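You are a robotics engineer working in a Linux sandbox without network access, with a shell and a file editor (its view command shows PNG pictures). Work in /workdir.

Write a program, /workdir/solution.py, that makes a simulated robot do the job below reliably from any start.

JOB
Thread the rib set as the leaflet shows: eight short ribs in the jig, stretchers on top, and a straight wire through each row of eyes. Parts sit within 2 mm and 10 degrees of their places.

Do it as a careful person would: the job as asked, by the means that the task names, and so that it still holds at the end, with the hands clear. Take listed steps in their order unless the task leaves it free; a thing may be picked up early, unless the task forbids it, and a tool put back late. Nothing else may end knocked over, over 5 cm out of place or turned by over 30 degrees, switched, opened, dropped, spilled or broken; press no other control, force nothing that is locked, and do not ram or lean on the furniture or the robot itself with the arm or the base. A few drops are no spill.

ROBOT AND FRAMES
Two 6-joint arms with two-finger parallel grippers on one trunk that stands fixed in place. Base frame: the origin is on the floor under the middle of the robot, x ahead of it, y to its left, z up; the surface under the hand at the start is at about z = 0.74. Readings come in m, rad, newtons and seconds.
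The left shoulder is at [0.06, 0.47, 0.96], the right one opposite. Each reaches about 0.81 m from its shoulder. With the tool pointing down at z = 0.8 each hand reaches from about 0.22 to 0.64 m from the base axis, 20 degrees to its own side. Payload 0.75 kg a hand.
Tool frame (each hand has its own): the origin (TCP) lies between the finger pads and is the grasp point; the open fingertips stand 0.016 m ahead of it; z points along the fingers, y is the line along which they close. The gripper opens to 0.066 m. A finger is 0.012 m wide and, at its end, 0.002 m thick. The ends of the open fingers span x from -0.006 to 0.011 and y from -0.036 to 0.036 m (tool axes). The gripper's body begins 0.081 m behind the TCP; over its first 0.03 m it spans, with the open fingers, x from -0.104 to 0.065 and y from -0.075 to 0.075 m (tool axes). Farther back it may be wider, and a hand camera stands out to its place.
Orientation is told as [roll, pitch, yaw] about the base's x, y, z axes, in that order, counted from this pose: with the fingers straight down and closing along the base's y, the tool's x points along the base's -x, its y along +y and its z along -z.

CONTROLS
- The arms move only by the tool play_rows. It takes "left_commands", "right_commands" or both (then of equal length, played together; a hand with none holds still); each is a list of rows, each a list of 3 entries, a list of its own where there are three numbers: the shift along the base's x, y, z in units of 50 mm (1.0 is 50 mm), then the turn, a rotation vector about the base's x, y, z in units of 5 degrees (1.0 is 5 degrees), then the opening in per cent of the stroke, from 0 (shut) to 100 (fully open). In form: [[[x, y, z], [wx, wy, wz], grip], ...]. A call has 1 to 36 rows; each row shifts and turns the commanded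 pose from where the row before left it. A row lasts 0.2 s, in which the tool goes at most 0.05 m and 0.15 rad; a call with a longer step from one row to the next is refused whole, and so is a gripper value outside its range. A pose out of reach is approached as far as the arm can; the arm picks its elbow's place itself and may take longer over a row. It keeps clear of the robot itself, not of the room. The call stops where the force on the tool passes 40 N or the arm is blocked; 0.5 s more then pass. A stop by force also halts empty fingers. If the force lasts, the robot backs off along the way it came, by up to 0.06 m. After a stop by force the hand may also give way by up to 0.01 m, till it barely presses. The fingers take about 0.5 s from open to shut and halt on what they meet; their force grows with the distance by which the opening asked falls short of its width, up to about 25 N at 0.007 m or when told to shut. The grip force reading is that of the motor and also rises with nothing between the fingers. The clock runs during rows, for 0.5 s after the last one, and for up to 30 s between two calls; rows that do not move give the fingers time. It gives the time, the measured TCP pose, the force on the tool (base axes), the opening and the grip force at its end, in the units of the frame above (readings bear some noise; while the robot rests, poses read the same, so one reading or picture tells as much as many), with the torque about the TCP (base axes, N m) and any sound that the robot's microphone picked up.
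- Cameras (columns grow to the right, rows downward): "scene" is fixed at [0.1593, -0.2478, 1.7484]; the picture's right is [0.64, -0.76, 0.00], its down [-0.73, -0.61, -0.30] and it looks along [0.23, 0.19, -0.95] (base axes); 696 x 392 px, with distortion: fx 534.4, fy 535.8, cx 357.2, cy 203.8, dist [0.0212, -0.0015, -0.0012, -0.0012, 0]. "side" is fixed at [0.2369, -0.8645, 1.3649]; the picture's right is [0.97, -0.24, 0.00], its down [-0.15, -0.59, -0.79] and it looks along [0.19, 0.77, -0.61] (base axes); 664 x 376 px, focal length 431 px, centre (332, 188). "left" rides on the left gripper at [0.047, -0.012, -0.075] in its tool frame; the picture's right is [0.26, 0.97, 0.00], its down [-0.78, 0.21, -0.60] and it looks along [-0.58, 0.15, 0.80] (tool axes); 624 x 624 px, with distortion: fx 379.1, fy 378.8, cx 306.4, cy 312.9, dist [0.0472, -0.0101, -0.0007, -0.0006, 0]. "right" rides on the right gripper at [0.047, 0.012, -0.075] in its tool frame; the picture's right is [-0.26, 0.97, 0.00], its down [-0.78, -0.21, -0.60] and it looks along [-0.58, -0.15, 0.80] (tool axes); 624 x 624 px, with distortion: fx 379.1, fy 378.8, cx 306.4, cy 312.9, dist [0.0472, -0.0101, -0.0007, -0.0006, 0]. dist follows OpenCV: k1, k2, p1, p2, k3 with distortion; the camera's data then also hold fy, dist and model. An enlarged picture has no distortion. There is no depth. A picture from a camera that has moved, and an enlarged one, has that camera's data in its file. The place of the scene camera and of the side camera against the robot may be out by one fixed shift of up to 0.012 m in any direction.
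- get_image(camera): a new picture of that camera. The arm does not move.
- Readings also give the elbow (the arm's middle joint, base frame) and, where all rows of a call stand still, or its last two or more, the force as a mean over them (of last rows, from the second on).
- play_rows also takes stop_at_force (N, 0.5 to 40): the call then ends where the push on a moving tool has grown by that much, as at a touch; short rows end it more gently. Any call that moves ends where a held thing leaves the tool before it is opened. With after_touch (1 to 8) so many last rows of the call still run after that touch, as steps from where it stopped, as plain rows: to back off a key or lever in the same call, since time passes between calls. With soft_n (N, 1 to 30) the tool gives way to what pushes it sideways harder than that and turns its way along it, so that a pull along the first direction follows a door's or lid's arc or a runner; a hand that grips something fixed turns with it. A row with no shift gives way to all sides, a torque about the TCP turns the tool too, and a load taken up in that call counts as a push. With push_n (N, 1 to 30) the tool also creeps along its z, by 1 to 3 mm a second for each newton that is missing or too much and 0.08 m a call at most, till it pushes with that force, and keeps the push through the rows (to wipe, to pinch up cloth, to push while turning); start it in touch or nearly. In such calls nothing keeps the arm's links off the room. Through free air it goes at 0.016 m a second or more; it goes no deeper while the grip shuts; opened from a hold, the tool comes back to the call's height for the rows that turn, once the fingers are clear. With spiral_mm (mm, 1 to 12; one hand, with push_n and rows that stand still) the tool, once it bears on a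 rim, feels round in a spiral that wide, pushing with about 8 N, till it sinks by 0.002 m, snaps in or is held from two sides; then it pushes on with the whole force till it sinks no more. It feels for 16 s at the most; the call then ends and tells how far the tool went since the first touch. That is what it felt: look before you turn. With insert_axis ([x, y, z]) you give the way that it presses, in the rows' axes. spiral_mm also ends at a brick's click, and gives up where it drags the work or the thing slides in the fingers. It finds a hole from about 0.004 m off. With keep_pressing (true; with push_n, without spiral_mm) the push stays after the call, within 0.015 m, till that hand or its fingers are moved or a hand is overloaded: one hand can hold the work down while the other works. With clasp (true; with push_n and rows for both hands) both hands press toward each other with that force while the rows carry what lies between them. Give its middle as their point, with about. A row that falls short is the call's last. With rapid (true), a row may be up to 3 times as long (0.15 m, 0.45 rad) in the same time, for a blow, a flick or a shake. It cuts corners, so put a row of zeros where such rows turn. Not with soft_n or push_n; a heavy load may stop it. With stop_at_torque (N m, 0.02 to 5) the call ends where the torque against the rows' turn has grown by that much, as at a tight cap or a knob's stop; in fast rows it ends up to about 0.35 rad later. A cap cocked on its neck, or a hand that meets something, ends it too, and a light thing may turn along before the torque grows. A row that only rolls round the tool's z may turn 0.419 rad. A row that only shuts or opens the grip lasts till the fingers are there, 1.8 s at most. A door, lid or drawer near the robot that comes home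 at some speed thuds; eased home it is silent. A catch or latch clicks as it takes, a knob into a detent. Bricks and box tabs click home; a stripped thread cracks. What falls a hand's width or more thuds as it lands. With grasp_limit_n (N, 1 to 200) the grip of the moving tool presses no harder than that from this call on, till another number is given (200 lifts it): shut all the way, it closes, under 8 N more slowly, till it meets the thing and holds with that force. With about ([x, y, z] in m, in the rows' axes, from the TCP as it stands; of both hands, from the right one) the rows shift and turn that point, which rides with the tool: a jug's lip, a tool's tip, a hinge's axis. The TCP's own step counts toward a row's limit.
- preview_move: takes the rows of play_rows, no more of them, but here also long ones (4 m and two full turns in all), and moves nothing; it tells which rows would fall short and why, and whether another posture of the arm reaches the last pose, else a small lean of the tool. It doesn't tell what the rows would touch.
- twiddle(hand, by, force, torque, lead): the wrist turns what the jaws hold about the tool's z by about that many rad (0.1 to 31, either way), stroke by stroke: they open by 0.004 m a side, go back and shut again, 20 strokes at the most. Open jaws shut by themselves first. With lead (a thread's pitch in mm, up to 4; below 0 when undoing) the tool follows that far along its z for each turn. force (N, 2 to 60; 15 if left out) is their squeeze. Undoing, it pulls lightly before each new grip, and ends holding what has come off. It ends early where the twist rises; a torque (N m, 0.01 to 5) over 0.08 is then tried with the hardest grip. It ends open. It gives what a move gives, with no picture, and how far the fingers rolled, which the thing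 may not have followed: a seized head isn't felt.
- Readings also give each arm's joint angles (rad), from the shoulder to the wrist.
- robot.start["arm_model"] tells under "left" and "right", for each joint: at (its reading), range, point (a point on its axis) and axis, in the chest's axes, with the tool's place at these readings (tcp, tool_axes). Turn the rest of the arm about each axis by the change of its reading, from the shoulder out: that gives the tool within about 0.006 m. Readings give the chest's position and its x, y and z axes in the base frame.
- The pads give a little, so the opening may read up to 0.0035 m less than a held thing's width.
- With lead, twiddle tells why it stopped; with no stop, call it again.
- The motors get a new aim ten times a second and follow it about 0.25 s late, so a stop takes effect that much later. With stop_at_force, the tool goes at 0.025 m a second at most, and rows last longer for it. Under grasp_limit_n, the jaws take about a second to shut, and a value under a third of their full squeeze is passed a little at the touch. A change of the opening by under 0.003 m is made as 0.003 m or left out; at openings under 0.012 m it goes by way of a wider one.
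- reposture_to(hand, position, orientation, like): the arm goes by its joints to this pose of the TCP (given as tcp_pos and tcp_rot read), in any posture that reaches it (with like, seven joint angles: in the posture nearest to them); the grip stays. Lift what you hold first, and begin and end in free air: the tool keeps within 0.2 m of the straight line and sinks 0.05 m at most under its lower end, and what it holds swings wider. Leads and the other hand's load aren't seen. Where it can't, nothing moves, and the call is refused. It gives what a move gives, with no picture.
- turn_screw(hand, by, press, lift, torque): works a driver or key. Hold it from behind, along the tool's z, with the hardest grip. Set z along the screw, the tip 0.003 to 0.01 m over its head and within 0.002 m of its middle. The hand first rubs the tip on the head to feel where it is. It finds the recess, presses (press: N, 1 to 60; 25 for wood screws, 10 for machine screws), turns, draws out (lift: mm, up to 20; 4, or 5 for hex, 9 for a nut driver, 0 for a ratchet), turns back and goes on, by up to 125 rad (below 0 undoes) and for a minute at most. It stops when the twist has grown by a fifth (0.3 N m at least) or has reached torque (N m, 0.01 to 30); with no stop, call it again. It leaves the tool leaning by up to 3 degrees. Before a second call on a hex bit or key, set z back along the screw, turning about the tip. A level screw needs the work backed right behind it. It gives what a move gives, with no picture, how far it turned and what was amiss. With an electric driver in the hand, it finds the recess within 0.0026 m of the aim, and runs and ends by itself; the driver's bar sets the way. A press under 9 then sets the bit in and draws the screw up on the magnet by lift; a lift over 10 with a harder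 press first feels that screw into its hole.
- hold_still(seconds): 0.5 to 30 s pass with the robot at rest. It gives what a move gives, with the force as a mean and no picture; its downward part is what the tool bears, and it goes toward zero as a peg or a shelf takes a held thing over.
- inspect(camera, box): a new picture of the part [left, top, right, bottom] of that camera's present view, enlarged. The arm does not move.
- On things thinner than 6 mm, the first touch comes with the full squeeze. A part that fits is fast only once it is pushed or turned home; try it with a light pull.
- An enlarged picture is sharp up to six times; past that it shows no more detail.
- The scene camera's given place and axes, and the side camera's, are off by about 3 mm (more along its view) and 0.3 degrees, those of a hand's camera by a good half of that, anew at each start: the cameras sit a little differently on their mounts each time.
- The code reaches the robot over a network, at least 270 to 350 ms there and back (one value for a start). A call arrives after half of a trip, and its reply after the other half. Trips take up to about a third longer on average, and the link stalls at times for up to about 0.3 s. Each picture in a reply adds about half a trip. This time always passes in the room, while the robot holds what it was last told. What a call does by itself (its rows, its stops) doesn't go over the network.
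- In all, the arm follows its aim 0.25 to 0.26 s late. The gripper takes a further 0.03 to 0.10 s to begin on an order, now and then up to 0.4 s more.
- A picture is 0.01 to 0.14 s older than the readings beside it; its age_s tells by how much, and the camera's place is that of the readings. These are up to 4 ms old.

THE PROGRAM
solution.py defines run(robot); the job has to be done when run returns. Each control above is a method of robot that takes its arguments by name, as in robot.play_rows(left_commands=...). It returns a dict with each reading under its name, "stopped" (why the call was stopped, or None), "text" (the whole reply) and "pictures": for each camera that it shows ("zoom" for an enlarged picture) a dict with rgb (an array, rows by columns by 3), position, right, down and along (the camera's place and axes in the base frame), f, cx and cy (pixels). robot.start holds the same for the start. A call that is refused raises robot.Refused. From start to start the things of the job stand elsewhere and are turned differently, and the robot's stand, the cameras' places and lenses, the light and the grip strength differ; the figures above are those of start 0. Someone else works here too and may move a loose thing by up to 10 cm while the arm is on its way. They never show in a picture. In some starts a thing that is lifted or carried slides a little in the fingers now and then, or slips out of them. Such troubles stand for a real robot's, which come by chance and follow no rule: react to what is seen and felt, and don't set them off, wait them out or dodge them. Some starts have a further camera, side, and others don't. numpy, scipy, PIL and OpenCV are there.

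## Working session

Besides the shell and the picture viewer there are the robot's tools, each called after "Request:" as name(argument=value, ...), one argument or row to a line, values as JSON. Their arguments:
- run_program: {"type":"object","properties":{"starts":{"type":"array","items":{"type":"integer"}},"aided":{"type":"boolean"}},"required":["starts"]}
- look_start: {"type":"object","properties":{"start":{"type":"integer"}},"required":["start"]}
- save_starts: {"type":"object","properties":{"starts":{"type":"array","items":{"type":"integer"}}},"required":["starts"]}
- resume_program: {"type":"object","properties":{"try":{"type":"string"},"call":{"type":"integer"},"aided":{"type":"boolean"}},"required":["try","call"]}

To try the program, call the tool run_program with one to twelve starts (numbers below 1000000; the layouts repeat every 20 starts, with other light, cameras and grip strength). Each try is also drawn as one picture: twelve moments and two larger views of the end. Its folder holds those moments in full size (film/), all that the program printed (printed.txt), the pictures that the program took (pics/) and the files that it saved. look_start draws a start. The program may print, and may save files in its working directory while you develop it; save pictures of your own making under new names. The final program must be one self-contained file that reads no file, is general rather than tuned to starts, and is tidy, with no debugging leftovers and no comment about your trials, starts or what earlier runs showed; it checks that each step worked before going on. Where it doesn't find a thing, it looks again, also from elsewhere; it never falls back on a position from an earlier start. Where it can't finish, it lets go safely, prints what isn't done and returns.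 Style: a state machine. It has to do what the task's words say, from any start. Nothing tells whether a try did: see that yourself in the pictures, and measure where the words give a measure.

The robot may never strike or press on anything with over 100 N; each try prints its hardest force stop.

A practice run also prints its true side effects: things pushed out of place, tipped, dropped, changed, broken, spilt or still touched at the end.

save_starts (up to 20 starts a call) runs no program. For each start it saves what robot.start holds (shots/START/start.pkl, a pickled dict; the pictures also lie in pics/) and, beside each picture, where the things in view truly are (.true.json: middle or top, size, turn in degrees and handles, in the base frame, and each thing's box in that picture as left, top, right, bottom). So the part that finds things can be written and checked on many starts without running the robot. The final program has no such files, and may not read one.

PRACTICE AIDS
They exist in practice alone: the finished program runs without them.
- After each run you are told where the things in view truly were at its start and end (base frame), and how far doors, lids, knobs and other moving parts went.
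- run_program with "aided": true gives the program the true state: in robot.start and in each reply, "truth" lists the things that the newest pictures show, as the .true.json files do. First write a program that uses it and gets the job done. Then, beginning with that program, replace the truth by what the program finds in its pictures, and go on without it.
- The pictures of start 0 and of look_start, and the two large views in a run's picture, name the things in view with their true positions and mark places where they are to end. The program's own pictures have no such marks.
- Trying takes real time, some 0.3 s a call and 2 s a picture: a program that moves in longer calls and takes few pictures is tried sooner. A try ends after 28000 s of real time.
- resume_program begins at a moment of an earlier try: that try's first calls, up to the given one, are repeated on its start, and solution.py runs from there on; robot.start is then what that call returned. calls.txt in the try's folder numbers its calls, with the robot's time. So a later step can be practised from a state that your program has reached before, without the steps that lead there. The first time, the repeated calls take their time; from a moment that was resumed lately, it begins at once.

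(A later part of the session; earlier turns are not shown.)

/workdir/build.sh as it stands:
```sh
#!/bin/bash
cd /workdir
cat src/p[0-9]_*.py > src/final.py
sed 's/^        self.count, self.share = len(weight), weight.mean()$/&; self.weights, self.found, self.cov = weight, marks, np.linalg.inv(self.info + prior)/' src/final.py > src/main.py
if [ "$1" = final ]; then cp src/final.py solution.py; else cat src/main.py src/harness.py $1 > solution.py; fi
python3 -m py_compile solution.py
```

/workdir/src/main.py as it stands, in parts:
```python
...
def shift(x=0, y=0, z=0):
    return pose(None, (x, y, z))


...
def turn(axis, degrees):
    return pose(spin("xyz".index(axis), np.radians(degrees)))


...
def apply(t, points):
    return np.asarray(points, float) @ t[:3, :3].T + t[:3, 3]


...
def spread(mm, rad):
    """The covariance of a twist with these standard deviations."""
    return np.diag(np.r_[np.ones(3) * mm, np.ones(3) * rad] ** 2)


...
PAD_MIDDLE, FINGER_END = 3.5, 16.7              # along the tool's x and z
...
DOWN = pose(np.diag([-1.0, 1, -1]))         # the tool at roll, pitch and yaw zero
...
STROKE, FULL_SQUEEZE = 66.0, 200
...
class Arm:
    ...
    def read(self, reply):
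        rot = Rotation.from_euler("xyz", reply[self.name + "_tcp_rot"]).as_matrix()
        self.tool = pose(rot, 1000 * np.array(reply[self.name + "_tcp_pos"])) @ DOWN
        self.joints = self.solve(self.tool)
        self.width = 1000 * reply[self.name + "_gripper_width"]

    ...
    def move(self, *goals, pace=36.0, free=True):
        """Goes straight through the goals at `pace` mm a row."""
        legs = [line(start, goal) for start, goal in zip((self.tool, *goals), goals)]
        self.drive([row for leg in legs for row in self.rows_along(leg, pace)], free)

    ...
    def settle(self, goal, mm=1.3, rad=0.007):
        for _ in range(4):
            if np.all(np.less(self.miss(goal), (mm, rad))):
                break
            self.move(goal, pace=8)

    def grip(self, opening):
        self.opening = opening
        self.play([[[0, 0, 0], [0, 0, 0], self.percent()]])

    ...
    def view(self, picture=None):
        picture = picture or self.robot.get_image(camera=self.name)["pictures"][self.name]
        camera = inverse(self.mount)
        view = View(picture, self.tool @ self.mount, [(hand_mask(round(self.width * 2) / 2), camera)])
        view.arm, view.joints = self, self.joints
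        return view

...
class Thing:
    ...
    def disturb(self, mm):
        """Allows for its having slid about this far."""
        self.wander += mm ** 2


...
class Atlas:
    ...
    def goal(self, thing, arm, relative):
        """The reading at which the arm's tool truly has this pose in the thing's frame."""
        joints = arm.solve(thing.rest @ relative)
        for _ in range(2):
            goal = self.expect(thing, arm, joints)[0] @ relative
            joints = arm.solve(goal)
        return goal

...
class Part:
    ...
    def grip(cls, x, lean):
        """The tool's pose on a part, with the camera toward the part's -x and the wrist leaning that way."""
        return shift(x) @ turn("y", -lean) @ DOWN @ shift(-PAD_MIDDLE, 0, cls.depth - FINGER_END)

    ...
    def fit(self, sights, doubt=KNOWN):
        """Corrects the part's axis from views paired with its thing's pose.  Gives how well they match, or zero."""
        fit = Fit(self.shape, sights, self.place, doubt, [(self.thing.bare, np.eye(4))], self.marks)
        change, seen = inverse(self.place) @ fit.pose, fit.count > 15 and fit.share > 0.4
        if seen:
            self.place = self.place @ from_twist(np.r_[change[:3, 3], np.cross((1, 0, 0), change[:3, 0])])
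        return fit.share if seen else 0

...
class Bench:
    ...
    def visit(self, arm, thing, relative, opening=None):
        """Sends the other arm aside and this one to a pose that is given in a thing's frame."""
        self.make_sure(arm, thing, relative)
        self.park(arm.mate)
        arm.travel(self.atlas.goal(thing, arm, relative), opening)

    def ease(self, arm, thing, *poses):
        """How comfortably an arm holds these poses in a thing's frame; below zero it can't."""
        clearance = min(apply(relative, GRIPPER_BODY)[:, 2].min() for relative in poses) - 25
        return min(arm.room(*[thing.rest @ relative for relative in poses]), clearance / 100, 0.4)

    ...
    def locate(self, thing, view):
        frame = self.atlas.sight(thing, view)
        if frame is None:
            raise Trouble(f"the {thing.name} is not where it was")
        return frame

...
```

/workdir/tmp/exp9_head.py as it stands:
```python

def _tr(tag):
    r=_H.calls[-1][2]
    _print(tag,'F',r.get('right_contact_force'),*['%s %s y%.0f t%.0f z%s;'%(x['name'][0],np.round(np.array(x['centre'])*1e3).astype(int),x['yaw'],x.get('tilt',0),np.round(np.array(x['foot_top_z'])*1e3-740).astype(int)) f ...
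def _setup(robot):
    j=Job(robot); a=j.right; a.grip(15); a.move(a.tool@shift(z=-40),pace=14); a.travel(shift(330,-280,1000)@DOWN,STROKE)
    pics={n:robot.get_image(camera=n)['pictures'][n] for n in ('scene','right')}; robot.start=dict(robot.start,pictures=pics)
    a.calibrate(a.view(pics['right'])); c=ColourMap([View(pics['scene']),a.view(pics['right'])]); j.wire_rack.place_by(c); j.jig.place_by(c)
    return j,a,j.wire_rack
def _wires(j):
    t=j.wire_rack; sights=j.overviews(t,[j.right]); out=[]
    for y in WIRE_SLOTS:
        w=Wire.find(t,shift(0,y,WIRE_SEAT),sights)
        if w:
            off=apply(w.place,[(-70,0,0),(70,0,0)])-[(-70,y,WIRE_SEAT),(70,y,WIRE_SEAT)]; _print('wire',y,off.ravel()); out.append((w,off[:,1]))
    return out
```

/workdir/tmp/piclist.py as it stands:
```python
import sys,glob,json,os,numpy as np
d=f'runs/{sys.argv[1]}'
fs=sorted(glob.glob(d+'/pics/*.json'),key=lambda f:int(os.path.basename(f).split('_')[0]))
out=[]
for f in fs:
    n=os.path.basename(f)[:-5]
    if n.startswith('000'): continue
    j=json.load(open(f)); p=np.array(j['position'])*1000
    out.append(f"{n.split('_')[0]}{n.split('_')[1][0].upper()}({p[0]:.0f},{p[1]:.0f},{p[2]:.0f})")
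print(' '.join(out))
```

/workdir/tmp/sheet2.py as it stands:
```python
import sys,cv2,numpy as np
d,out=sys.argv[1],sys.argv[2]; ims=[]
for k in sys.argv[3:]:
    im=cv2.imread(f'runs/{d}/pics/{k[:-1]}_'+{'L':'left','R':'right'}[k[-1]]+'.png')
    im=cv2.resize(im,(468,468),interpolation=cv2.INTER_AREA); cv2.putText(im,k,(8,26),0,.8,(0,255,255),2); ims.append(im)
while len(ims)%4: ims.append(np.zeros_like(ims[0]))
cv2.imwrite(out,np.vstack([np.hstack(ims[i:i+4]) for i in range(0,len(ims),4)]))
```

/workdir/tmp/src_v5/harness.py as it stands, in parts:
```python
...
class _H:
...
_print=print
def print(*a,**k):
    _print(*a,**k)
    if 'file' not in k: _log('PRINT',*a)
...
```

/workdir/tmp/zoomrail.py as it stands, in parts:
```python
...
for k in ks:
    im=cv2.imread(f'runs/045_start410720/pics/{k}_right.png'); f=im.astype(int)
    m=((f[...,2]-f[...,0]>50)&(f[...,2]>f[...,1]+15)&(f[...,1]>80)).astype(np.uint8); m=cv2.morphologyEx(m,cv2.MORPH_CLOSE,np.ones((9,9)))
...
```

```bash
cd /workdir; diff tmp/exp9_head.py tmp/exp9.py | cut -c1-220; for r in 019 020 021 022 023 026 027 030 032 034 035; do for d in runs/${r}_*; do echo "== $d"; head -c 900 $d/printed.txt | cut -c1-170; done; done | head -170
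```

```text
16a17,25
> def _main(robot):
>     j,a,t=_setup(robot); w,off=max(_wires(j),key=lambda o:np.abs(o[1]).max()); way=2*np.abs(off).argmax()-1
>     poses=[w.place@shift(way*102)@turn('x',lean)@turn('z',yaw)@DOWN@shift(-PAD_MIDDLE,0,-FINGER_END) for lean in (0,-10,10) for yaw in (90,-90)]
>     p=max(poses,key=lambda p:j.ease(a,t,p)); j.visit(a,t,shift(z=30)@p,STROKE); j.locate(t,a.view()); a.grip(0)
>     g=lambda z:j.atlas.goal(t,a,shift(z=z)@p)
>     a.move(g(5),pace=8); a.settle(g(5)); _tr('above')
>     for z in (0,-2,-4,-6,-3,0,5,25):
>         a.move(g(z),pace=3,free=False); _tr('z %d miss %.1f'%(z,(a.tool-g(z))[2,3]))
>     _wires(j)
== runs/019_start1012
start [0.442, -0.3645, 0.7705] [-0.058, 0.286, 0.986] w 0.0003 ff 17.9 F [-0.3, 1.1, 2.0] None
    {'name': 'straight wire', 'centre': [0.457, -0.405, 0.759], 'size': [0.22, 0.001, 0.001], 'yaw': -125.0, 'tilt': 4, 'foot_top_z': [0.758, 0.759]}
    {'name': 'straight wire', 'centre': [0.426, -0.383, 0.758], 'size': [0.22, 0.001, 0.001], 'yaw': -127.0, 'tilt': 24, 'foot_top_z': [0.757, 0.759]}
    {'name': 'wire holder', 'centre': [0.442, -0.395, 0.75], 'size': [0.23, 0.075, 0.021], 'yaw': -125.0, 'tilt': 0, 'foot_top_z': [0.74, 0.761]}
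Traceback (most recent call last):
  File "solution.py", line 10, in run
    show("right", r)
    ~~~~^^^^^^^^^^^^
  File "solution.py", line
== runs/020_start1012
start [0.442, -0.3648, 0.7841] [-0.056, 0.293, 0.988] w 0.0 ff 17.4 F [-0.2, 0.2, -3.2] None
    {'name': 'straight wire', 'centre': [0.456, -0.405, 0.763], 'size': [0.22, 0.001, 0.001], 'yaw': -125.0, 'tilt': 9, 'foot_top_z': [0.762, 0.763]}
    {'name': 'straight wire', 'centre': [0.426, -0.384, 0.772], 'size': [0.22, 0.001, 0.001], 'yaw': -126.0, 'tilt': 32, 'foot_top_z': [0.77, 0.773]}
    {'name': 'wire holder', 'centre': [0.44, -0.394, 0.759], 'size': [0.23, 0.075, 0.021], 'yaw': -124.0, 'tilt': 14, 'foot_top_z': [0.74, 0.779]}
Traceback (most recent call last):
  File "solution.py", line 10, in run
    show("right", r)
    ~~~~^^^^^^^^^^^^
  File "solution.py", line 2
== runs/021_start1012
still      [ 442. -364.  770.] t 643.6 w 0.0003 ff 18.1  | [456, -405, 759] -125.0 23 [758, 759] | [426, -383, 758] -127.0 24 [757, 759] | [442, -395, 750] -125.0 0 [740,
open       [ 442. -365.  770.] t 644.9 w 0.0153 ff 0.0  | [456, -405, 759] -125.0 23 [758, 759] | [425, -383, 758] -126.0 21 [757, 759] | [442, -395, 750] -125.0 0 [740, 
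still      [ 442. -365.  770.] t 646.9 w 0.0153 ff 0.1  | [456, -405, 759] -125.0 23 [758, 759] | [425, -383, 758] -127.0 21 [757, 759] | [442, -395, 750] -125.0 0 [740, 
up         [ 436. -367.  801.] t 649.2 w 0.0153 ff 0.1  | [456, -405, 759] -125.0 23 [758, 759] | [425, -383, 758] -127.0 21 [757, 759] | [442, -395, 750] -125.0 0 [740, 
wide       [ 437. -367.  801.] t 650.7 w 0.0654 ff 0.1  | [456, -405, 759] -125.0 23 [758, 759] | [425, -383, 758] -127.0 21 [757, 759] | [442, -395, 750] -125.0 0 [740, 
narrow     [ 438. -367. 
== runs/022_start1012
still      [ 442. -365.  770.] yaw 56.4  | [456, -405, 759] -125.0 23 [758, 759] | [426, -383, 758] -127.0 24 [757, 759] | [442, -395, 750] -125.0 0 [740, 761]
twist+     [ 442. -365.  770.] yaw 57.9  | [457, -405, 759] -125.0 23 [758, 759] | [426, -384, 758] -126.0 28 [757, 759] | [442, -395, 750] -124.0 0 [740, 761]
twist+     [ 442. -365.  770.] yaw 61.4  | [457, -406, 759] -124.0 23 [758, 759] | [426, -385, 758] -125.0 22 [757, 759] | [443, -396, 750] -124.0 0 [740, 761]
twist+     [ 442. -366.  770.] yaw 63.9  | [459, -406, 759] -122.0 23 [758, 759] | [427, -386, 758] -123.0 22 [757, 759] | [444, -396, 750] -122.0 0 [740, 761]
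twist-     [ 441. -366.  770.] yaw 62.9  | [460, -404, 759] -118.0 23 [758, 759] | [427, -386, 758] -120.0 23 [757, 759] | [444, -396, 750] -118.0 0 [740, 761]
twist-     [ 438. -366.  769.] yaw 60.1  | [456, -405, 759] -121.0 23 [758, 759] | [424, -385, 758] 
== runs/023_start1012
lim 200 0: w 0.0 ff 24.7 dt 1.3 | 0: w 0.0 ff 24.4 dt 1.0 | 23: w 15.0 ff 0.1 dt 1.2
lim 200 1: w 0.0 ff 25.5 dt 1.3 | 0: w 0.0 ff 25.7 dt 1.0 | 23: w 15.0 ff 0.1 dt 1.3
lim 200 1.5: w 0.0 ff 25.9 dt 1.3 | 0: w 0.0 ff 25.8 dt 1.0 | 23: w 15.0 ff 0.1 dt 1.2
lim 200 2: w 2.1 ff 0.0 dt 1.3 | 0: w 0.0 ff 25.6 dt 1.6 | 23: w 15.0 ff 0.0 dt 1.2
lim 200 2.5: w 2.1 ff 0.2 dt 1.3 | 0: w 0.0 ff 25.8 dt 1.6 | 23: w 15.0 ff 0.0 dt 1.2
lim 200 3: w 2.1 ff 0.1 dt 1.2 | 0: w 0.0 ff 25.4 dt 1.6 | 23: w 15.0 ff 0.1 dt 1.2
lim 200 4: w 2.1 ff 0.1 dt 1.3 | 0: w 0.0 ff 26.0 dt 1.0 | 23: w 15.0 ff 0.1 dt 1.2
lim 200 5: w 3.9 ff 0.2 dt 1.3 | 0: w 0.0 ff 25.2 dt 1.0 | 23: w 15.0 ff 0.2 dt 1.3
lim 200 7: w 3.9 ff 0.0 dt 1.2 | 0: w 0.0 ff 26.2 dt 1.1 | 23: w 15.0 ff 0.0 dt 1.2
ramp 200 0.0: w 0.0 ff 25.8 dt 6.4
ramp 200 2.0: w 2.7 ff 0.1 dt 5.6
lim 3 0: w 0.0 ff 25.8 dt 1.6 | 0: w 0.0 ff 25.8 dt 1.0 | 23: w 15.0
== runs/026_start1012
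{'name': 'wire holder', 'centre': [0.442, -0.395, 0.75], 'size': [0.23, 0.075, 0.021], 'yaw': -125.0, 'tilt': 0, 'foot_top_z': [0.74, 0.761]}
first False
TROUBLE the holder comes along with the wire
calls 10 time 656.3 real 25
== runs/027_start1012
{'name': 'wire holder', 'centre': [0.442, -0.395, 0.75], 'size': [0.23, 0.075, 0.021], 'yaw': -125.0, 'tilt': 0, 'foot_top_z': [0.74, 0.761]}
first True
TROUBLE the holder comes along with the wire
calls 8 time 652.9 real 15
== runs/030_start24
wire 18.0 [ 0.16  3.82 -0.73  0.09 -0.45 -0.16]
wire -18.0 [-0.37  0.3  -0.26 -0.38  0.13 -0.13]
above F [2.3, 0.3, -1.9] s [ 425 -335  759] y-95 t23 z[18 19]; s [ 388 -332  758] y-96 t20 z[17 19]; w [ 407 -334  750] y-94 t0 z[ 0 21];
z 0 miss 0.8 F [-0.4, -0.2, 1.4] s [ 425 -335  759] y-95 t23 z[18 19]; s [ 388 -332  758] y-96 t20 z[17 19]; w [ 407 -334  750] y-94 t0 z[ 0 21];
z -2 miss 1.3 F [-0.3, -0.5, 3.8] s [ 425 -335  759] y-95 t23 z[18 19]; s [ 388 -332  758] y-96 t28 z[17 20]; w [ 407 -334  750] y-94 t0 z[ 0 21];
z -4 miss 3.1 F [-3.5, -0.4, 9.5] s [ 425 -335  759] y-95 t23 z[18 19]; s [ 388 -332  759] y-96 t28 z[17 20]; w [ 407 -334  750] y-94 t0 z[ 0 21];
z -6 miss 4.4 F [-2.9, -1.4, 14.9] s [ 425 -335  759] y-95 t23 z[18 19]; s [ 387 -332  759] y-95 t28 z[16 23]; w [ 407 -334  750] y-94 t0 z[ 0 21];
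z -3 miss 1.7 F [1.0, -0.5, 8.4] s [ 425 -335  759] y-95 t23 z[18 19]; s [ 38
== runs/032_start10
{1.6: [3, 0, 0], 1.3: [3, 0, 0], 1.1: [3, 0, 0], 0.9: [3, 0, 0], 0.7: [3, 0, 0], 0.5: [3, 0, 0], 0.3: [3, 0, 0], 0.1: [3, 0, 0]}
calls 110 time 142.6 real 171
== runs/032_start2
{1.6: [3, 0, 0], 1.3: [3, 0, 0], 1.1: [3, 0, 0], 0.9: [3, 0, 0], 0.7: [3, 0, 0], 0.5: [3, 0, 0], 0.3: [3, 0, 0], 0.1: [3, 0, 0]}
calls 123 time 170.8 real 203
== runs/034_start5
wire 18.0 [-1.23 -4.32 -0.64 -1.29 -0.07 -0.37]
wire -18.0 [-0.52  0.14 -0.16 -0.53 -0.48 -0.32]
-18 2 0 [-4.88 -0.14] -80.0
-18 -2 0 [-5.37  0.2 ] -79.0
-18 4 0 [-5.66  0.16] -83.0
-18 -4 0 [-6.05  0.14] -79.0
-18 7 0 [-5.72  0.14] -86.0
-18 -7 0 [-6.18  0.11] -79.0
52 0 5 [-6.85  0.2 ] -80.0
52 0 -5 [-7.5  -0.14] -80.0
52 4 0 [-8.02 -0.48] -84.0
52 -4 0 [-8.42 -0.2 ] -80.0
52 7 0 [-8.65 -0.35] -88.0
52 -7 0 [-9.06 -0.29] -81.0
wire 18.0 [-1.13 -9.   -0.73 -1.4  -0.36 -0.4 ]
wire -18.0 [ 2.75  0.46 -0.24  2.75  0.7  -0.38]
calls 70 time 177.5 real 115
== runs/035_start10
{0: [220, 1, 0]}
calls 792 time 975.2 real 1262
== runs/035_start13
{0: [220, 0, 0]}
calls 838 time 995.8 real 1261
== runs/035_start2
{0: [220, 0, 0]}
calls 879 time 1126.2 real 1379
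== runs/035_start24
{0: [220, 1, 0]}
calls 804 time 996.3 real 1229
== runs/035_start6
{0: [220, 0, 0]}
calls 807 time 965.8 real 1243
```

```bash
cd /workdir; python3 - <<'EOF'
import glob,re,collections
for r in ('024','028','029','031','033','035'):
    rows=collections.defaultdict(lambda:[0,0]); 
    for d in sorted(glob.glob(f'runs/{r}_*')):
        try: L=open(d+'/log.txt').read().split('\n')
        except: continue
        last=None
        for l in L:
            if 'CYCLE' in l: last=l; rows[l.split()[4]][0]+=1
            if 'SUSPECT' in l or 'STUCK' in l.upper() and 'stuck False' not in l:
                if 'stuck False' not in l: rows[last.split()[4]][1]+=1; print(d[5:],last[12:120],'|',l[12:60])
    print(r,dict(rows))
EOF
```

```text
024_start10 CYCLE m 1 err -0.38 -1.10 -0.32 w 0.2 ff 14.0 kick -2.15 -2.07 off 2.96 -0.48 low 757 True | SUSPECT m 1 stuck True
024_start10 CYCLE m 2 err 0.36 0.87 0.25 w 0.0 ff 32.9 kick 1.68 1.24 off -3.89 0.54 low 757 True | SUSPECT m 2 stuck True
024_start12 CYCLE m 3 err 0.01 1.83 0.12 w 0.0 ff 31.6 kick 0.40 2.27 off -2.95 0.48 low 757 True | SUSPECT m 3 stuck True
024_start13 CYCLE m 0 err -0.05 -1.69 -0.21 w 0.3 ff 13.1 kick 0.51 -0.98 off 2.39 -0.44 low 757 True | SUSPECT m 0 stuck True
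024_start2 CYCLE m 0 err 0.07 -0.94 -0.55 w 0.0 ff 32.8 kick -0.92 -0.45 off 2.50 -0.50 low 757 True | SUSPECT m 0 stuck True
024_start2 CYCLE m 0 err 0.62 -1.64 -0.04 w 0.3 ff 11.5 kick 1.40 -0.92 off 0.58 -0.58 low 757 True | SUSPECT m 0 stuck True
024_start3 CYCLE m 2 err 0.26 1.91 -0.08 w 0.0 ff 23.8 kick -0.04 2.02 off -2.91 0.42 low 757 True | SUSPECT m 2 stuck True
024_start6 CYCLE m 3 err -0.10 2.19 0.39 w 0.0 ff 33.0 kick 0.37 1.83 off -4.87 -0.06 low 757 True | SUSPECT m 3 stuck True
024 {'0': [51, 3], '4': [50, 0], '2': [43, 2], '3': [49, 2], '1': [48, 1], '5': [38, 0]}
028 {}
029 {}
031_start1012 CYCLE m 0 err -0.03 1.31 0.15 w 0.6 jig 0.09 kick 0.02 1.23 off -2.75 0.38 True | SUSPECT m 0 stuck True
031_start13 CYCLE m 2 err -1.36 -1.25 -0.45 w 0.0 jig -0.63 kick 0.53 -1.91 off 0.26 -2.33 True | SUSPECT m 2 stuck True
031_start2 CYCLE m 2 err -1.60 -1.22 0.01 w 0.6 jig -0.55 kick -2.42 -3.29 off 2.69 -0.53 True | SUSPECT m 2 stuck True
031_start2 CYCLE m 2 err -1.53 1.67 -0.91 w 0.3 jig 1.14 kick -0.02 1.10 off -3.43 0.47 True | SUSPECT m 2 stuck True
031_start24 CYCLE m 0 err -0.22 -1.30 0.61 w 0.0 jig -0.46 kick -1.19 -0.28 off 3.55 -2.37 True | SUSPECT m 0 stuck True
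031_start24 CYCLE m 0 err -0.07 1.80 -0.42 w 0.0 jig 1.27 kick -0.96 2.56 off 3.33 -0.31 True | SUSPECT m 0 stuck True
031_start24 CYCLE m 0 err 0.29 1.45 -1.01 w 0.3 jig -0.31 kick -2.16 1.36 off 1.51 0.44 True | SUSPECT m 0 stuck True
031_start24 CYCLE m 0 err 0.51 -1.74 0.51 w 0.6 jig 0.08 kick 0.17 0.01 off 2.47 -0.53 True | SUSPECT m 0 stuck True
031_start3 CYCLE m 2 err -2.40 0.83 -0.94 w 0.1 jig 0.04 kick -1.26 -1.98 off -4.12 0.13 True | SUSPECT m 2 stuck True
031_start5 CYCLE m 2 err -2.32 1.81 0.44 w 0.0 jig -1.48 kick -3.19 -1.49 off -4.46 -0.03 True | SUSPECT m 2 stuck True
031_start5 CYCLE m 0 err 0.50 -1.24 0.78 w 0.4 jig 0.18 kick -0.12 -1.92 off 2.63 -0.10 True | SUSPECT m 0 stuck True
031_start6 CYCLE m 2 err 2.30 -0.91 0.18 w 0.5 jig -0.30 kick 0.64 -0.26 off 3.27 6.95 True | SUSPECT m 2 stuck True
031 {'2': [537, 6], '0': [121, 6]}
033_start10 CYCLE m 2 err -3.66 -1.40 0.95 w 0.4 jig 10.80 kick 3.42 -0.51 off -4.87 0.67 True | SUSPECT m 2 stuck True
033_start10 CYCLE m 2 err -3.29 -1.62 0.40 w 0.2 jig 14.90 kick -0.70 -4.96 off 2.52 -0.51 True | SUSPECT m 2 stuck True
033_start13 CYCLE m 1 err 3.95 -1.25 -0.60 w 0.0 jig 32.90 kick 2.99 -0.23 off 4.12 2.21 True | SUSPECT m 1 stuck True
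033_start13 CYCLE m 1 err 4.58 -1.26 0.41 w 0.0 jig 32.60 kick 2.60 -2.24 off 4.09 4.65 True | SUSPECT m 1 stuck True
033_start2 CYCLE m 2 err 4.71 -1.69 -0.16 w 0.3 jig 19.70 kick 5.52 -3.44 off 0.09 -7.78 False | SUSPECT m 2 stuck True
033_start24 CYCLE m 0 err 0.40 -1.62 -0.42 w 0.0 jig 30.00 kick 1.67 -0.80 off 1.50 -4.12 True | SUSPECT m 0 stuck True
033_start24 CYCLE m 0 err 0.29 -1.53 0.52 w 0.0 jig 30.00 kick 0.83 -1.45 off 2.36 -0.56 True | SUSPECT m 0 stuck True
033_start3 CYCLE m 1 err -4.04 1.02 -0.85 w 0.1 jig 23.20 kick -2.35 1.32 off -0.85 0.48 False | SUSPECT m 1 stuck True
033_start3 CYCLE m 2 err 4.70 -1.27 0.21 w 0.6 jig 11.20 kick 1.03 -2.49 off 4.60 0.32 True | SUSPECT m 2 stuck True
033_start3 CYCLE m 0 err 0.05 1.53 -0.51 w 0.1 jig 22.20 kick 1.72 -1.02 off -3.39 3.21 True | SUSPECT m 0 stuck True
033_start5 CYCLE m 2 err -3.95 -1.07 0.44 w 0.6 jig 7.50 kick 1.27 1.15 off -2.99 0.74 True | SUSPECT m 2 stuck True
033_start5 CYCLE m 0 err 0.44 -1.29 0.18 w 0.0 jig 30.20 kick -1.85 -0.87 off 2.95 0.17 True | SUSPECT m 0 stuck True
033_start6 CYCLE m 1 err -3.46 -1.12 -0.46 w 0.0 jig 32.90 kick 2.39 -2.04 off -4.26 -3.05 True | SUSPECT m 1 stuck True
033_start6 CYCLE m 1 err -3.45 1.15 -0.49 w 0.0 jig 32.80 kick -2.93 1.08 off -2.97 -3.77 True | SUSPECT m 1 stuck True
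033 {'1': [139, 5], '2': [137, 5], '0': [136, 4]}
035_start10 CYCLE m 0 err -0.33 -0.01 -0.46 w 0.0 jig 32.20 kick 0.10 0.99 off 0.25 -1.43 True | SUSPECT m 0 stuck True
035_start24 CYCLE m 0 err 0.33 0.06 0.51 w 0.6 jig 9.50 kick -0.42 0.66 off 2.75 -0.02 True | SUSPECT m 0 stuck True
035 {'0': [1100, 2]}
```

```bash
cd /workdir; python3 - <<'EOF'
import glob
for r in ('024','031','033','035'):
    for d in sorted(glob.glob(f'runs/{r}_*')):
        L=open(d+'/log.txt').read().split('\n'); last=None;k=0
        for l in L:
            if 'CYCLE' in l: last=l
            if 'SUSPECT' in l and 'stuck True' in l:
                k+=1; print(d[5:],k,last.split()[0],last.split()[1],last[last.index('off'):][:18])
EOF
sed -n 1,24p tmp/exp9.py | cut -c1-400; sed -n '/^def finger_solids/,/^RIB /p' src/p1_shapes.py; sed -n 80,110p src/p1_shapes.py
```

```text
024_start10 1 203 253.6 off 2.96 -0.48 low
024_start10 2 289 375.7 off -3.89 0.54 low
024_start12 1 140 211.7 off -2.95 0.48 low
024_start13 1 17 37.0 off 2.39 -0.44 low
024_start2 1 93 141.1 off 2.50 -0.50 low
024_start2 2 170 279.9 off 0.58 -0.58 low
024_start3 1 113 158.0 off -2.91 0.42 low
024_start6 1 51 86.2 off -4.87 -0.06 lo
031_start1012 1 401 514.7 off -2.75 0.38 Tru
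031_start13 1 224 282.8 off 0.26 -2.33 Tru
031_start2 1 78 118.0 off 2.69 -0.53 Tru
031_start2 2 249 344.2 off -3.43 0.47 Tru
031_start24 1 344 439.1 off 3.55 -2.37 Tru
031_start24 2 364 469.6 off 3.33 -0.31 Tru
031_start24 3 383 497.4 off 1.51 0.44 True
031_start24 4 451 587.0 off 2.47 -0.53 Tru
031_start3 1 249 324.4 off -4.12 0.13 Tru
031_start5 1 48 75.7 off -4.46 -0.03 Tr
031_start5 2 330 428.1 off 2.63 -0.10 Tru
031_start6 1 147 228.9 off 3.27 6.95 True
033_start10 1 97 138.3 off -4.87 0.67 Tru
033_start10 2 190 268.3 off 2.52 -0.51 Tru
033_start13 1 52 76.8 off 4.12 2.21 True
033_start13 2 188 293.9 off 4.09 4.65 True
033_start2 1 108 187.9 off 0.09 -7.78 Fal
033_start24 1 362 486.0 off 1.50 -4.12 Tru
033_start24 2 453 603.4 off 2.36 -0.56 Tru
033_start3 1 113 150.0 off -0.85 0.48 Fal
033_start3 2 316 415.4 off 4.60 0.32 True
033_start3 3 552 718.3 off -3.39 3.21 Tru
033_start5 1 49 84.1 off -2.99 0.74 Tru
033_start5 2 422 560.2 off 2.95 0.17 True
033_start6 1 114 153.3 off -4.26 -3.05 Tr
033_start6 2 268 360.9 off -2.97 -3.77 Tr
035_start10 1 754 918.0 off 0.25 -1.43 Tru
035_start24 1 286 365.7 off 2.75 -0.02 Tru

def _tr(tag):
    r=_H.calls[-1][2]
    _print(tag,'F',r.get('right_contact_force'),*['%s %s y%.0f t%.0f z%s;'%(x['name'][0],np.round(np.array(x['centre'])*1e3).astype(int),x['yaw'],x.get('tilt',0),np.round(np.array(x['foot_top_z'])*1e3-740).astype(int)) for x in r.get('truth') or [] if 'wire' in x['name'] and x['centre'][1]<-.2])
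def _setup(robot):
    j=Job(robot); a=j.right; a.grip(15); a.move(a.tool@shift(z=-40),pace=14); a.travel(shift(330,-280,1000)@DOWN,STROKE)
    pics={n:robot.get_image(camera=n)['pictures'][n] for n in ('scene','right')}; robot.start=dict(robot.start,pictures=pics)
    a.calibrate(a.view(pics['right'])); c=ColourMap([View(pics['scene']),a.view(pics['right'])]); j.wire_rack.place_by(c); j.jig.place_by(c)
    return j,a,j.wire_rack
def _wires(j):
    t=j.wire_rack; sights=j.overviews(t,[j.right]); out=[]
    for y in WIRE_SLOTS:
        w=Wire.find(t,shift(0,y,WIRE_SEAT),sights)
        if w:
            off=apply(w.place,[(-70,0,0),(70,0,0)])-[(-70,y,WIRE_SEAT),(70,y,WIRE_SEAT)]; _print('wire',y,off.ravel()); out.append((w,off[:,1]))
    return out
def _main(robot):
    j,a,t=_setup(robot); w,off=max(_wires(j),key=lambda o:np.abs(o[1]).max()); way=2*np.abs(off).argmax()-1
    poses=[w.place@shift(way*102)@turn('x',lean)@turn('z',yaw)@DOWN@shift(-PAD_MIDDLE,0,-FINGER_END) for lean in (0,-10,10) for yaw in (90,-90)]
    p=max(poses,key=lambda p:j.ease(a,t,p)); j.visit(a,t,shift(z=30)@p,STROKE); j.locate(t,a.view()); a.grip(0)
    g=lambda z:j.atlas.goal(t,a,shift(z=z)@p)
    a.move(g(5),pace=8); a.settle(g(5)); _tr('above')
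    for z in (0,-2,-4,-6,-3,0,5,25):
        a.move(g(z),pace=3,free=False); _tr('z %d miss %.1f'%(z,(a.tool-g(z))[2,3]))
def finger_solids(width, stuff, margin=0.0):
    outline = [(x, y, FINGER_END + margin) for x in (-1.42 - margin, 8.52 + margin)
               for y in (-margin, FINGER_THICKNESS + margin)]
    outline += [(x, y, -28.3) for x in (-17.4 - margin, 17.25 + margin) for y in (4.6 - margin, 21.9 + margin)]
    return [([(x, side * (width / 2 + y), z) for x, y, z in outline], stuff) for side in (-1, 1)]


def knuckle_solids(width):
    outline = ((17, -26), (23.5, -38), (26.5, -48), (26.5, -70), (-28, -70), (-17, -26))
    return [([(x, side * (width / 2 + y), z) for x, z in outline for y in ((16 - z) * 0.085, 34)], MASK)
            for side in (-1, 1)]


@functools.lru_cache(None)
def hand_mask(width):
    return Shape(finger_solids(width, MASK, 0.7) + knuckle_solids(width))


RIB = Shape([(rod(-141, 132.1, 0, 1.5), ROD), (rod(-112.4, -5.85, STRETCHER_HEIGHT, 1.27), ROD),


# --------------------------------------------------------------------------------------------------------- shapes
# The jig and the holders have their origin on the table under their middle, and x along the parts that they hold.
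# A rib has its origin on the rod's axis at the joint, x toward the top eye and z toward the stretcher.

TABLE = 740.5
JIG_SLOTS = (3.5 - np.arange(8)) * 22.0         # from the left to the right
RACK_SLOTS = (3.5 - np.arange(8)) * 24.0
WIRE_SLOTS = (18.0, -18.0)
JIG_SEAT, RACK_SEAT, WIRE_SEAT = 21.45, 20.7, 17.9
COMBS = ((135.0, 26.46), (-115.0, 32.0))        # x and top of the comb for the top eyes and for the stretcher eyes
COMB_END, GROOVE_DEPTH = 96.0, 5.75
RIB_TIP, RIB_EYE, STRETCHER_EYE, STRETCHER_HEIGHT = -144.8, 135.0, -115.3, 5.45
WIRE_END, WIRE_RADIUS = 110.0, 0.6
PAD_MIDDLE, FINGER_END = 3.5, 16.7              # along the tool's x and z
FINGER_THICKNESS, FINGER_SLOPE = 1.74, 24.1     # at its end, and of its outer face in degrees

NOTHING, PLATE, COMB, FINGER, WOOD, ROD, MASK = range(7)     # stuffs; a mask covers edges but has none


class Shape:
    """A set of convex solids, each given by its corners and its stuff."""

    def __init__(self, solids):
        self.solids, self.base, edges = [], solids[0][1], []
        for corners, stuff in solids:
            corners = np.asarray(corners, float)
            planes = ConvexHull(corners).equations
            planes = planes[np.unique(np.round(planes, 4) + 0.0, axis=0, return_index=True)[1]]
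            touching = np.abs(corners @ planes[:, :3].T + planes[:, 3]) < 1e-4
```

```bash
cd /workdir; python3 tmp/sheet2.py 052_start6 tmp/s1.png 463R 466R 471R 479R 481R 483R 486R 492R 2>&1 | tail -1; python3 tmp/piclist.py 052_start6 | tr ' ' '\n' | sed -n '94,106p' | tr '\n' ' '
```

```text
430R(287,-182,833) 436R(312,-179,804) 440R(459,-302,960) 444L(401,56,957) 446L(461,66,968) 449R(459,-294,965) 451R(322,-370,959) 453R(551,-384,965) 455R(471,-407,909) 458R(472,-389,858) 465R(453,-389,871) 474L(463,71,970) 477R(452,-287,966) 
```

```bash
cd /workdir; cat tmp/exp9_head.py > tmp/exp13.py; cat >> tmp/exp13.py <<'EOF'

def _off(j,w):
    a,t=j.right,j.wire_rack; t.disturb(3); v=a.view(); f=j.locate(t,v)
    ok=w.fit([(v,f)],spread((1,1,0.3),(0.06,0.002,0.015)))
    y=18*np.sign(w.place[1,3]); s=np.sign(w.place[0,0])
    return apply(w.place,[(-70*s,0,0),(70*s,0,0)])[:,1]-y, round(ok,2)
def _main(robot):
    j,a,t=_setup(robot); w,off=max(_wires(j),key=lambda o:np.abs(o[1]).max()); k=np.abs(off).argmax(); way=2*k-1; side=np.sign(off[k])
    A=apply(w.place,(way*55,0,0))*(1,1,0)+(0,0,12); B=np.array([A[0],-side*37.5,3.5]); D=np.linalg.norm(A-B)
    roll=np.degrees(np.arcsin(side*8.5/D))
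    poses=[shift(*(A+B)/2)@turn('x',roll)@turn('z',yaw)@turn('y',-lean)@DOWN@shift(-PAD_MIDDLE,0,-FINGER_END) for lean in (0,-12,12) for yaw in (0,180)]
    _print('D',D,'roll',roll,[round(j.ease(a,t,p),2) for p in poses])
    p=max(poses,key=lambda p:j.ease(a,t,p)); j.visit(a,t,shift(z=45)@p,STROKE); j.locate(t,a.view()); wide=min(D+9,STROKE); a.grip(wide)
    g=lambda z:j.atlas.goal(t,a,shift(z=z)@p)
    a.move(g(20),pace=10); a.settle(g(20)); a.move(g(0),pace=6); a.settle(g(0)); _print('at',_off(j,w))
    for F in (2,4,8,14,22,200):
        a.squeeze=F; a.grip(0); wd=a.width; ff=_H.calls[-1][2]['right_finger_force']; a.squeeze=200; a.grip(wide); o=_off(j,w); _print(F,'w %.1f ff %.1f'%(wd,ff),o)
        if abs(o[0][k])<1 or o[0][k]*side<0: break
        a.move(g(0),pace=6)
    a.move(shift(z=30)@a.tool,pace=10)
    _wires(j)
EOF
./build.sh tmp/exp13.py
```

```text
(no output)
```

Request:
resume_program(
  try="031_start5",
  call=48,
)

```text
start 5: the program ran to its end; ended at 140 s after 30 calls; force stops 0; side effects: set wire rest is still touched; picture: runs/053_start5/film.png
truly, at the start (base frame, m): threading jig middle [0.46, 0.035, 0.756], turned -90.0 degrees; short black rib middle [0.455, 0.377, 0.764], turned -88.0 degrees; short black rib middle [0.456, 0.353, 0.764], turned -88.0 degrees; short black rib middle [0.463, 0.33, 0.764], turned 92.0 degrees; short black rib middle [0.457, 0.305, 0.764], turned -88.0 degrees; short black rib middle [0.458, 0.281, 0.764], turned -88.0 degrees; short black rib middle [0.465, 0.258, 0.764], turned 92.0 degrees; short black rib middle [0.459, 0.233, 0.764], turned -88.0 degrees; short black rib middle [0.46, 0.209, 0.764], turned -88.0 degrees; straight wire middle [0.466, -0.232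, 0.759], turned -76.0 degrees; straight wire middle [0.431, -0.241, 0.759], turned -76.0 degrees; long rib holder middle [0.461, 0.293, 0.754], turned -88.0 degrees; wire holder middle [0.448, -0.236, 0.75], turned -76.0 degrees
truly, at the end (base frame, m): threading jig middle [0.46, 0.035, 0.756], turned -90.0 degrees; short black rib middle [0.455, 0.377, 0.764], turned -88.0 degrees; short black rib middle [0.456, 0.353, 0.764], turned -88.0 degrees; short black rib middle [0.463, 0.33, 0.764], turned 92.0 degrees; short black rib middle [0.457, 0.305, 0.764], turned -88.0 degrees; short black rib middle [0.458, 0.281, 0.764], turned -88.0 degrees; short black rib middle [0.465, 0.258, 0.764], turned 92.0 degrees; short black rib middle [0.459, 0.233, 0.764], turned -88.0 degrees; short black rib middle [0.46, 0.209, 0.764], turned -88.0 degrees; straight wire middle [0.501, -0.221, 0.758], turned -83.0 degrees; straight wire middle [0.466, -0.227, 0.759], turned -84.0 degrees; wire holder middle [0.484, -0.224, 0.75], turned -84.0 degrees; long rib holder middle [0.461, 0.293, 0.754], turned -88.0 degrees; rib set leaflet middle [0.752, 0.038, 0.873], turned -87.0 degrees; white tray middle [0.795, -0.415, 0.755], turned -90.0 degrees
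wire 18.0 [-1.48 -4.33 -0.69 -1.54 -0.05 -0.4 ]
wire -18.0 [-0.4   0.13 -0.2  -0.4  -0.47 -0.36]
D 24.867414770665654 roll -19.987356538294726 [0.4, 0.4, np.float64(0.26), np.float64(0.18), np.float64(0.24), np.float64(0.35)]
at (array([-4.31, -0.09]), np.float64(0.93))
2 w 26.0 ff 3.3 (array([-3.96,  0.24]), np.float64(0.93))
4 w 25.2 ff 3.6 (array([-3.  ,  0.22]), np.float64(0.92))
8 w 0.0 ff 27.4 (array([-1.93,  0.42]), np.float64(0.97))
Traceback (most recent call last):
  File "solution.py", line 1736, in run
    try: _main(_Spy(robot))
         ~~~~~^^^^^^^^^^^^^
  File "solution.py", line 1773, in _main
    a.squeeze=F; a.grip(0); wd=a.width; ff=_H.calls[-1][2]['right_finger_force']; a.squeeze=200; a.grip(wide); o=_off(j,w); _print(F,'w %.1f ff %.1f'%(wd,ff),o)
                                                                                                                 ~~~~^^^^^
  File "solution.py", line 1759, in _off
    a,t=j.right,j.wire_rack; t.disturb(3); v=a.view(); f=j.locate(t,v)
                                                         ~~~~~~~~^^^^^
  File "solution.py", line 1178, in locate
    raise Trouble(f"the {thing.name} is not where it was")
<run_path>.Trouble: the wire holder is not where it was

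calls 30 time 139.6 real 93
```

```bash
cd /workdir; python3 tmp/piclist.py 053_start5; grep -n "rows\|move" runs/053_start5/log.txt | tail -22 | cut -c1-170; ls runs/053_start5/pics/*.png | tail -6 | sed 's/.*\///;s/_right.png/R/' | tr '\n' ' ' > tmp/l.txt; python3 tmp/sheet2.py 053_start5 tmp/s1.png $(cat tmp/l.txt)
```

```text
060R(472,-235,852) 066S(457,-64,1783) 067R(284,-268,1076) 070R(553,-224,968) 072R(317,-202,966) 075R(489,-123,868) 080R(491,-123,828) 084R(492,-122,827) 089R(495,-122,828) 094R(497,-123,834) 099R(515,-118,833)
9:   6   91.2   rows r 18 w 66.0 ff 0.1 F [-5.6, -1.5, 0.6] 
13:   8   95.4   rows r 13 w 66.0 ff 0.0 F [4.1, 2.2, -0.1] 
29:  10  100.0   rows r 15 w 66.0 ff 0.1 F [-3.6, -2.7, 1.3] 
33:  12  101.9   rows r 1 w 34.0 ff 0.0 F [-3.4, -1.2, 0.4] 
34:  13  103.7   rows r 5 w 34.0 ff 0.2 F [-0.1, -0.4, 1.9] 
35:  13  103.7   move r at [ 464. -180.  785.] miss [-0.27 -0.30 0.13 |-1.0 0.8 1.0] q [0.59 0.99 0.94 0.09 1.56 1.93]
36:  14  106.0   rows r 7 w 34.0 ff 0.1 F [-5.1, -3.5, 1.5] 
37:  14  106.0   move r at [ 464. -179.  765.] miss [0.23 0.37 -0.24 |-1.3 -0.1 0.6] q [0.59 1.03 0.93 0.09 1.53 1.93]
42:  16  112.6   rows r 1 w 26.0 ff 3.3 F [-3.9, -2.8, 1.5] 
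43:  17  114.6   rows r 1 w 34.0 ff 0.0 F [1.3, -0.5, -0.6] 
48:  19  116.8   rows r 2 w 34.0 ff 0.1 F [-6.8, -4.1, 1.9] 
49:  19  116.8   move r at [ 466. -179.  765.] miss [0.06 -0.12 0.08 |-1.2 1.5 -2.7] q [0.59 1.03 0.92 0.09 1.54 1.93]
50:  20  122.8   rows r 1 w 25.2 ff 3.6 F [-4.9, -2.9, 2.8] 
51:  21  124.4   rows r 1 w 34.2 ff 0.0 F [1.1, 0.5, 0.6] 
56:  23  126.4   rows r 2 w 34.2 ff 0.1 F [6.2, 4.8, -1.5] 
57:  23  126.4   move r at [ 470. -178.  766.] miss [0.29 0.62 -1.80 |-5.0 1.0 1.6] q [0.58 1.04 0.9  0.09 1.55 1.95]
58:  24  131.7   rows r 1 w 0.0 ff 27.4 F [1.8, 1.6, 0.9] 
59:  25  132.9   rows r 1 w 34.0 ff 0.0 F [-3.4, -2.6, -0.7] 
65:  27  135.9   rows r 6 w 33.2 ff 0.1 F [-8.6, -3.8, 7.1] 
66:  27  135.9   move r at [ 484. -172.  771.] miss [3.02 -2.42 -5.82 |-2.6 0.0 -5.1] q [0.57 1.11 0.73 0.1  1.64 1.98]
67:  28  138.3   rows r 1 w 0.0 ff 21.5 F [-0.7, 0.0, 0.7] 
68:  29  139.6   rows r 1 w 33.2 ff 0.0 F [-1.7, 0.2, 8.9] 
```

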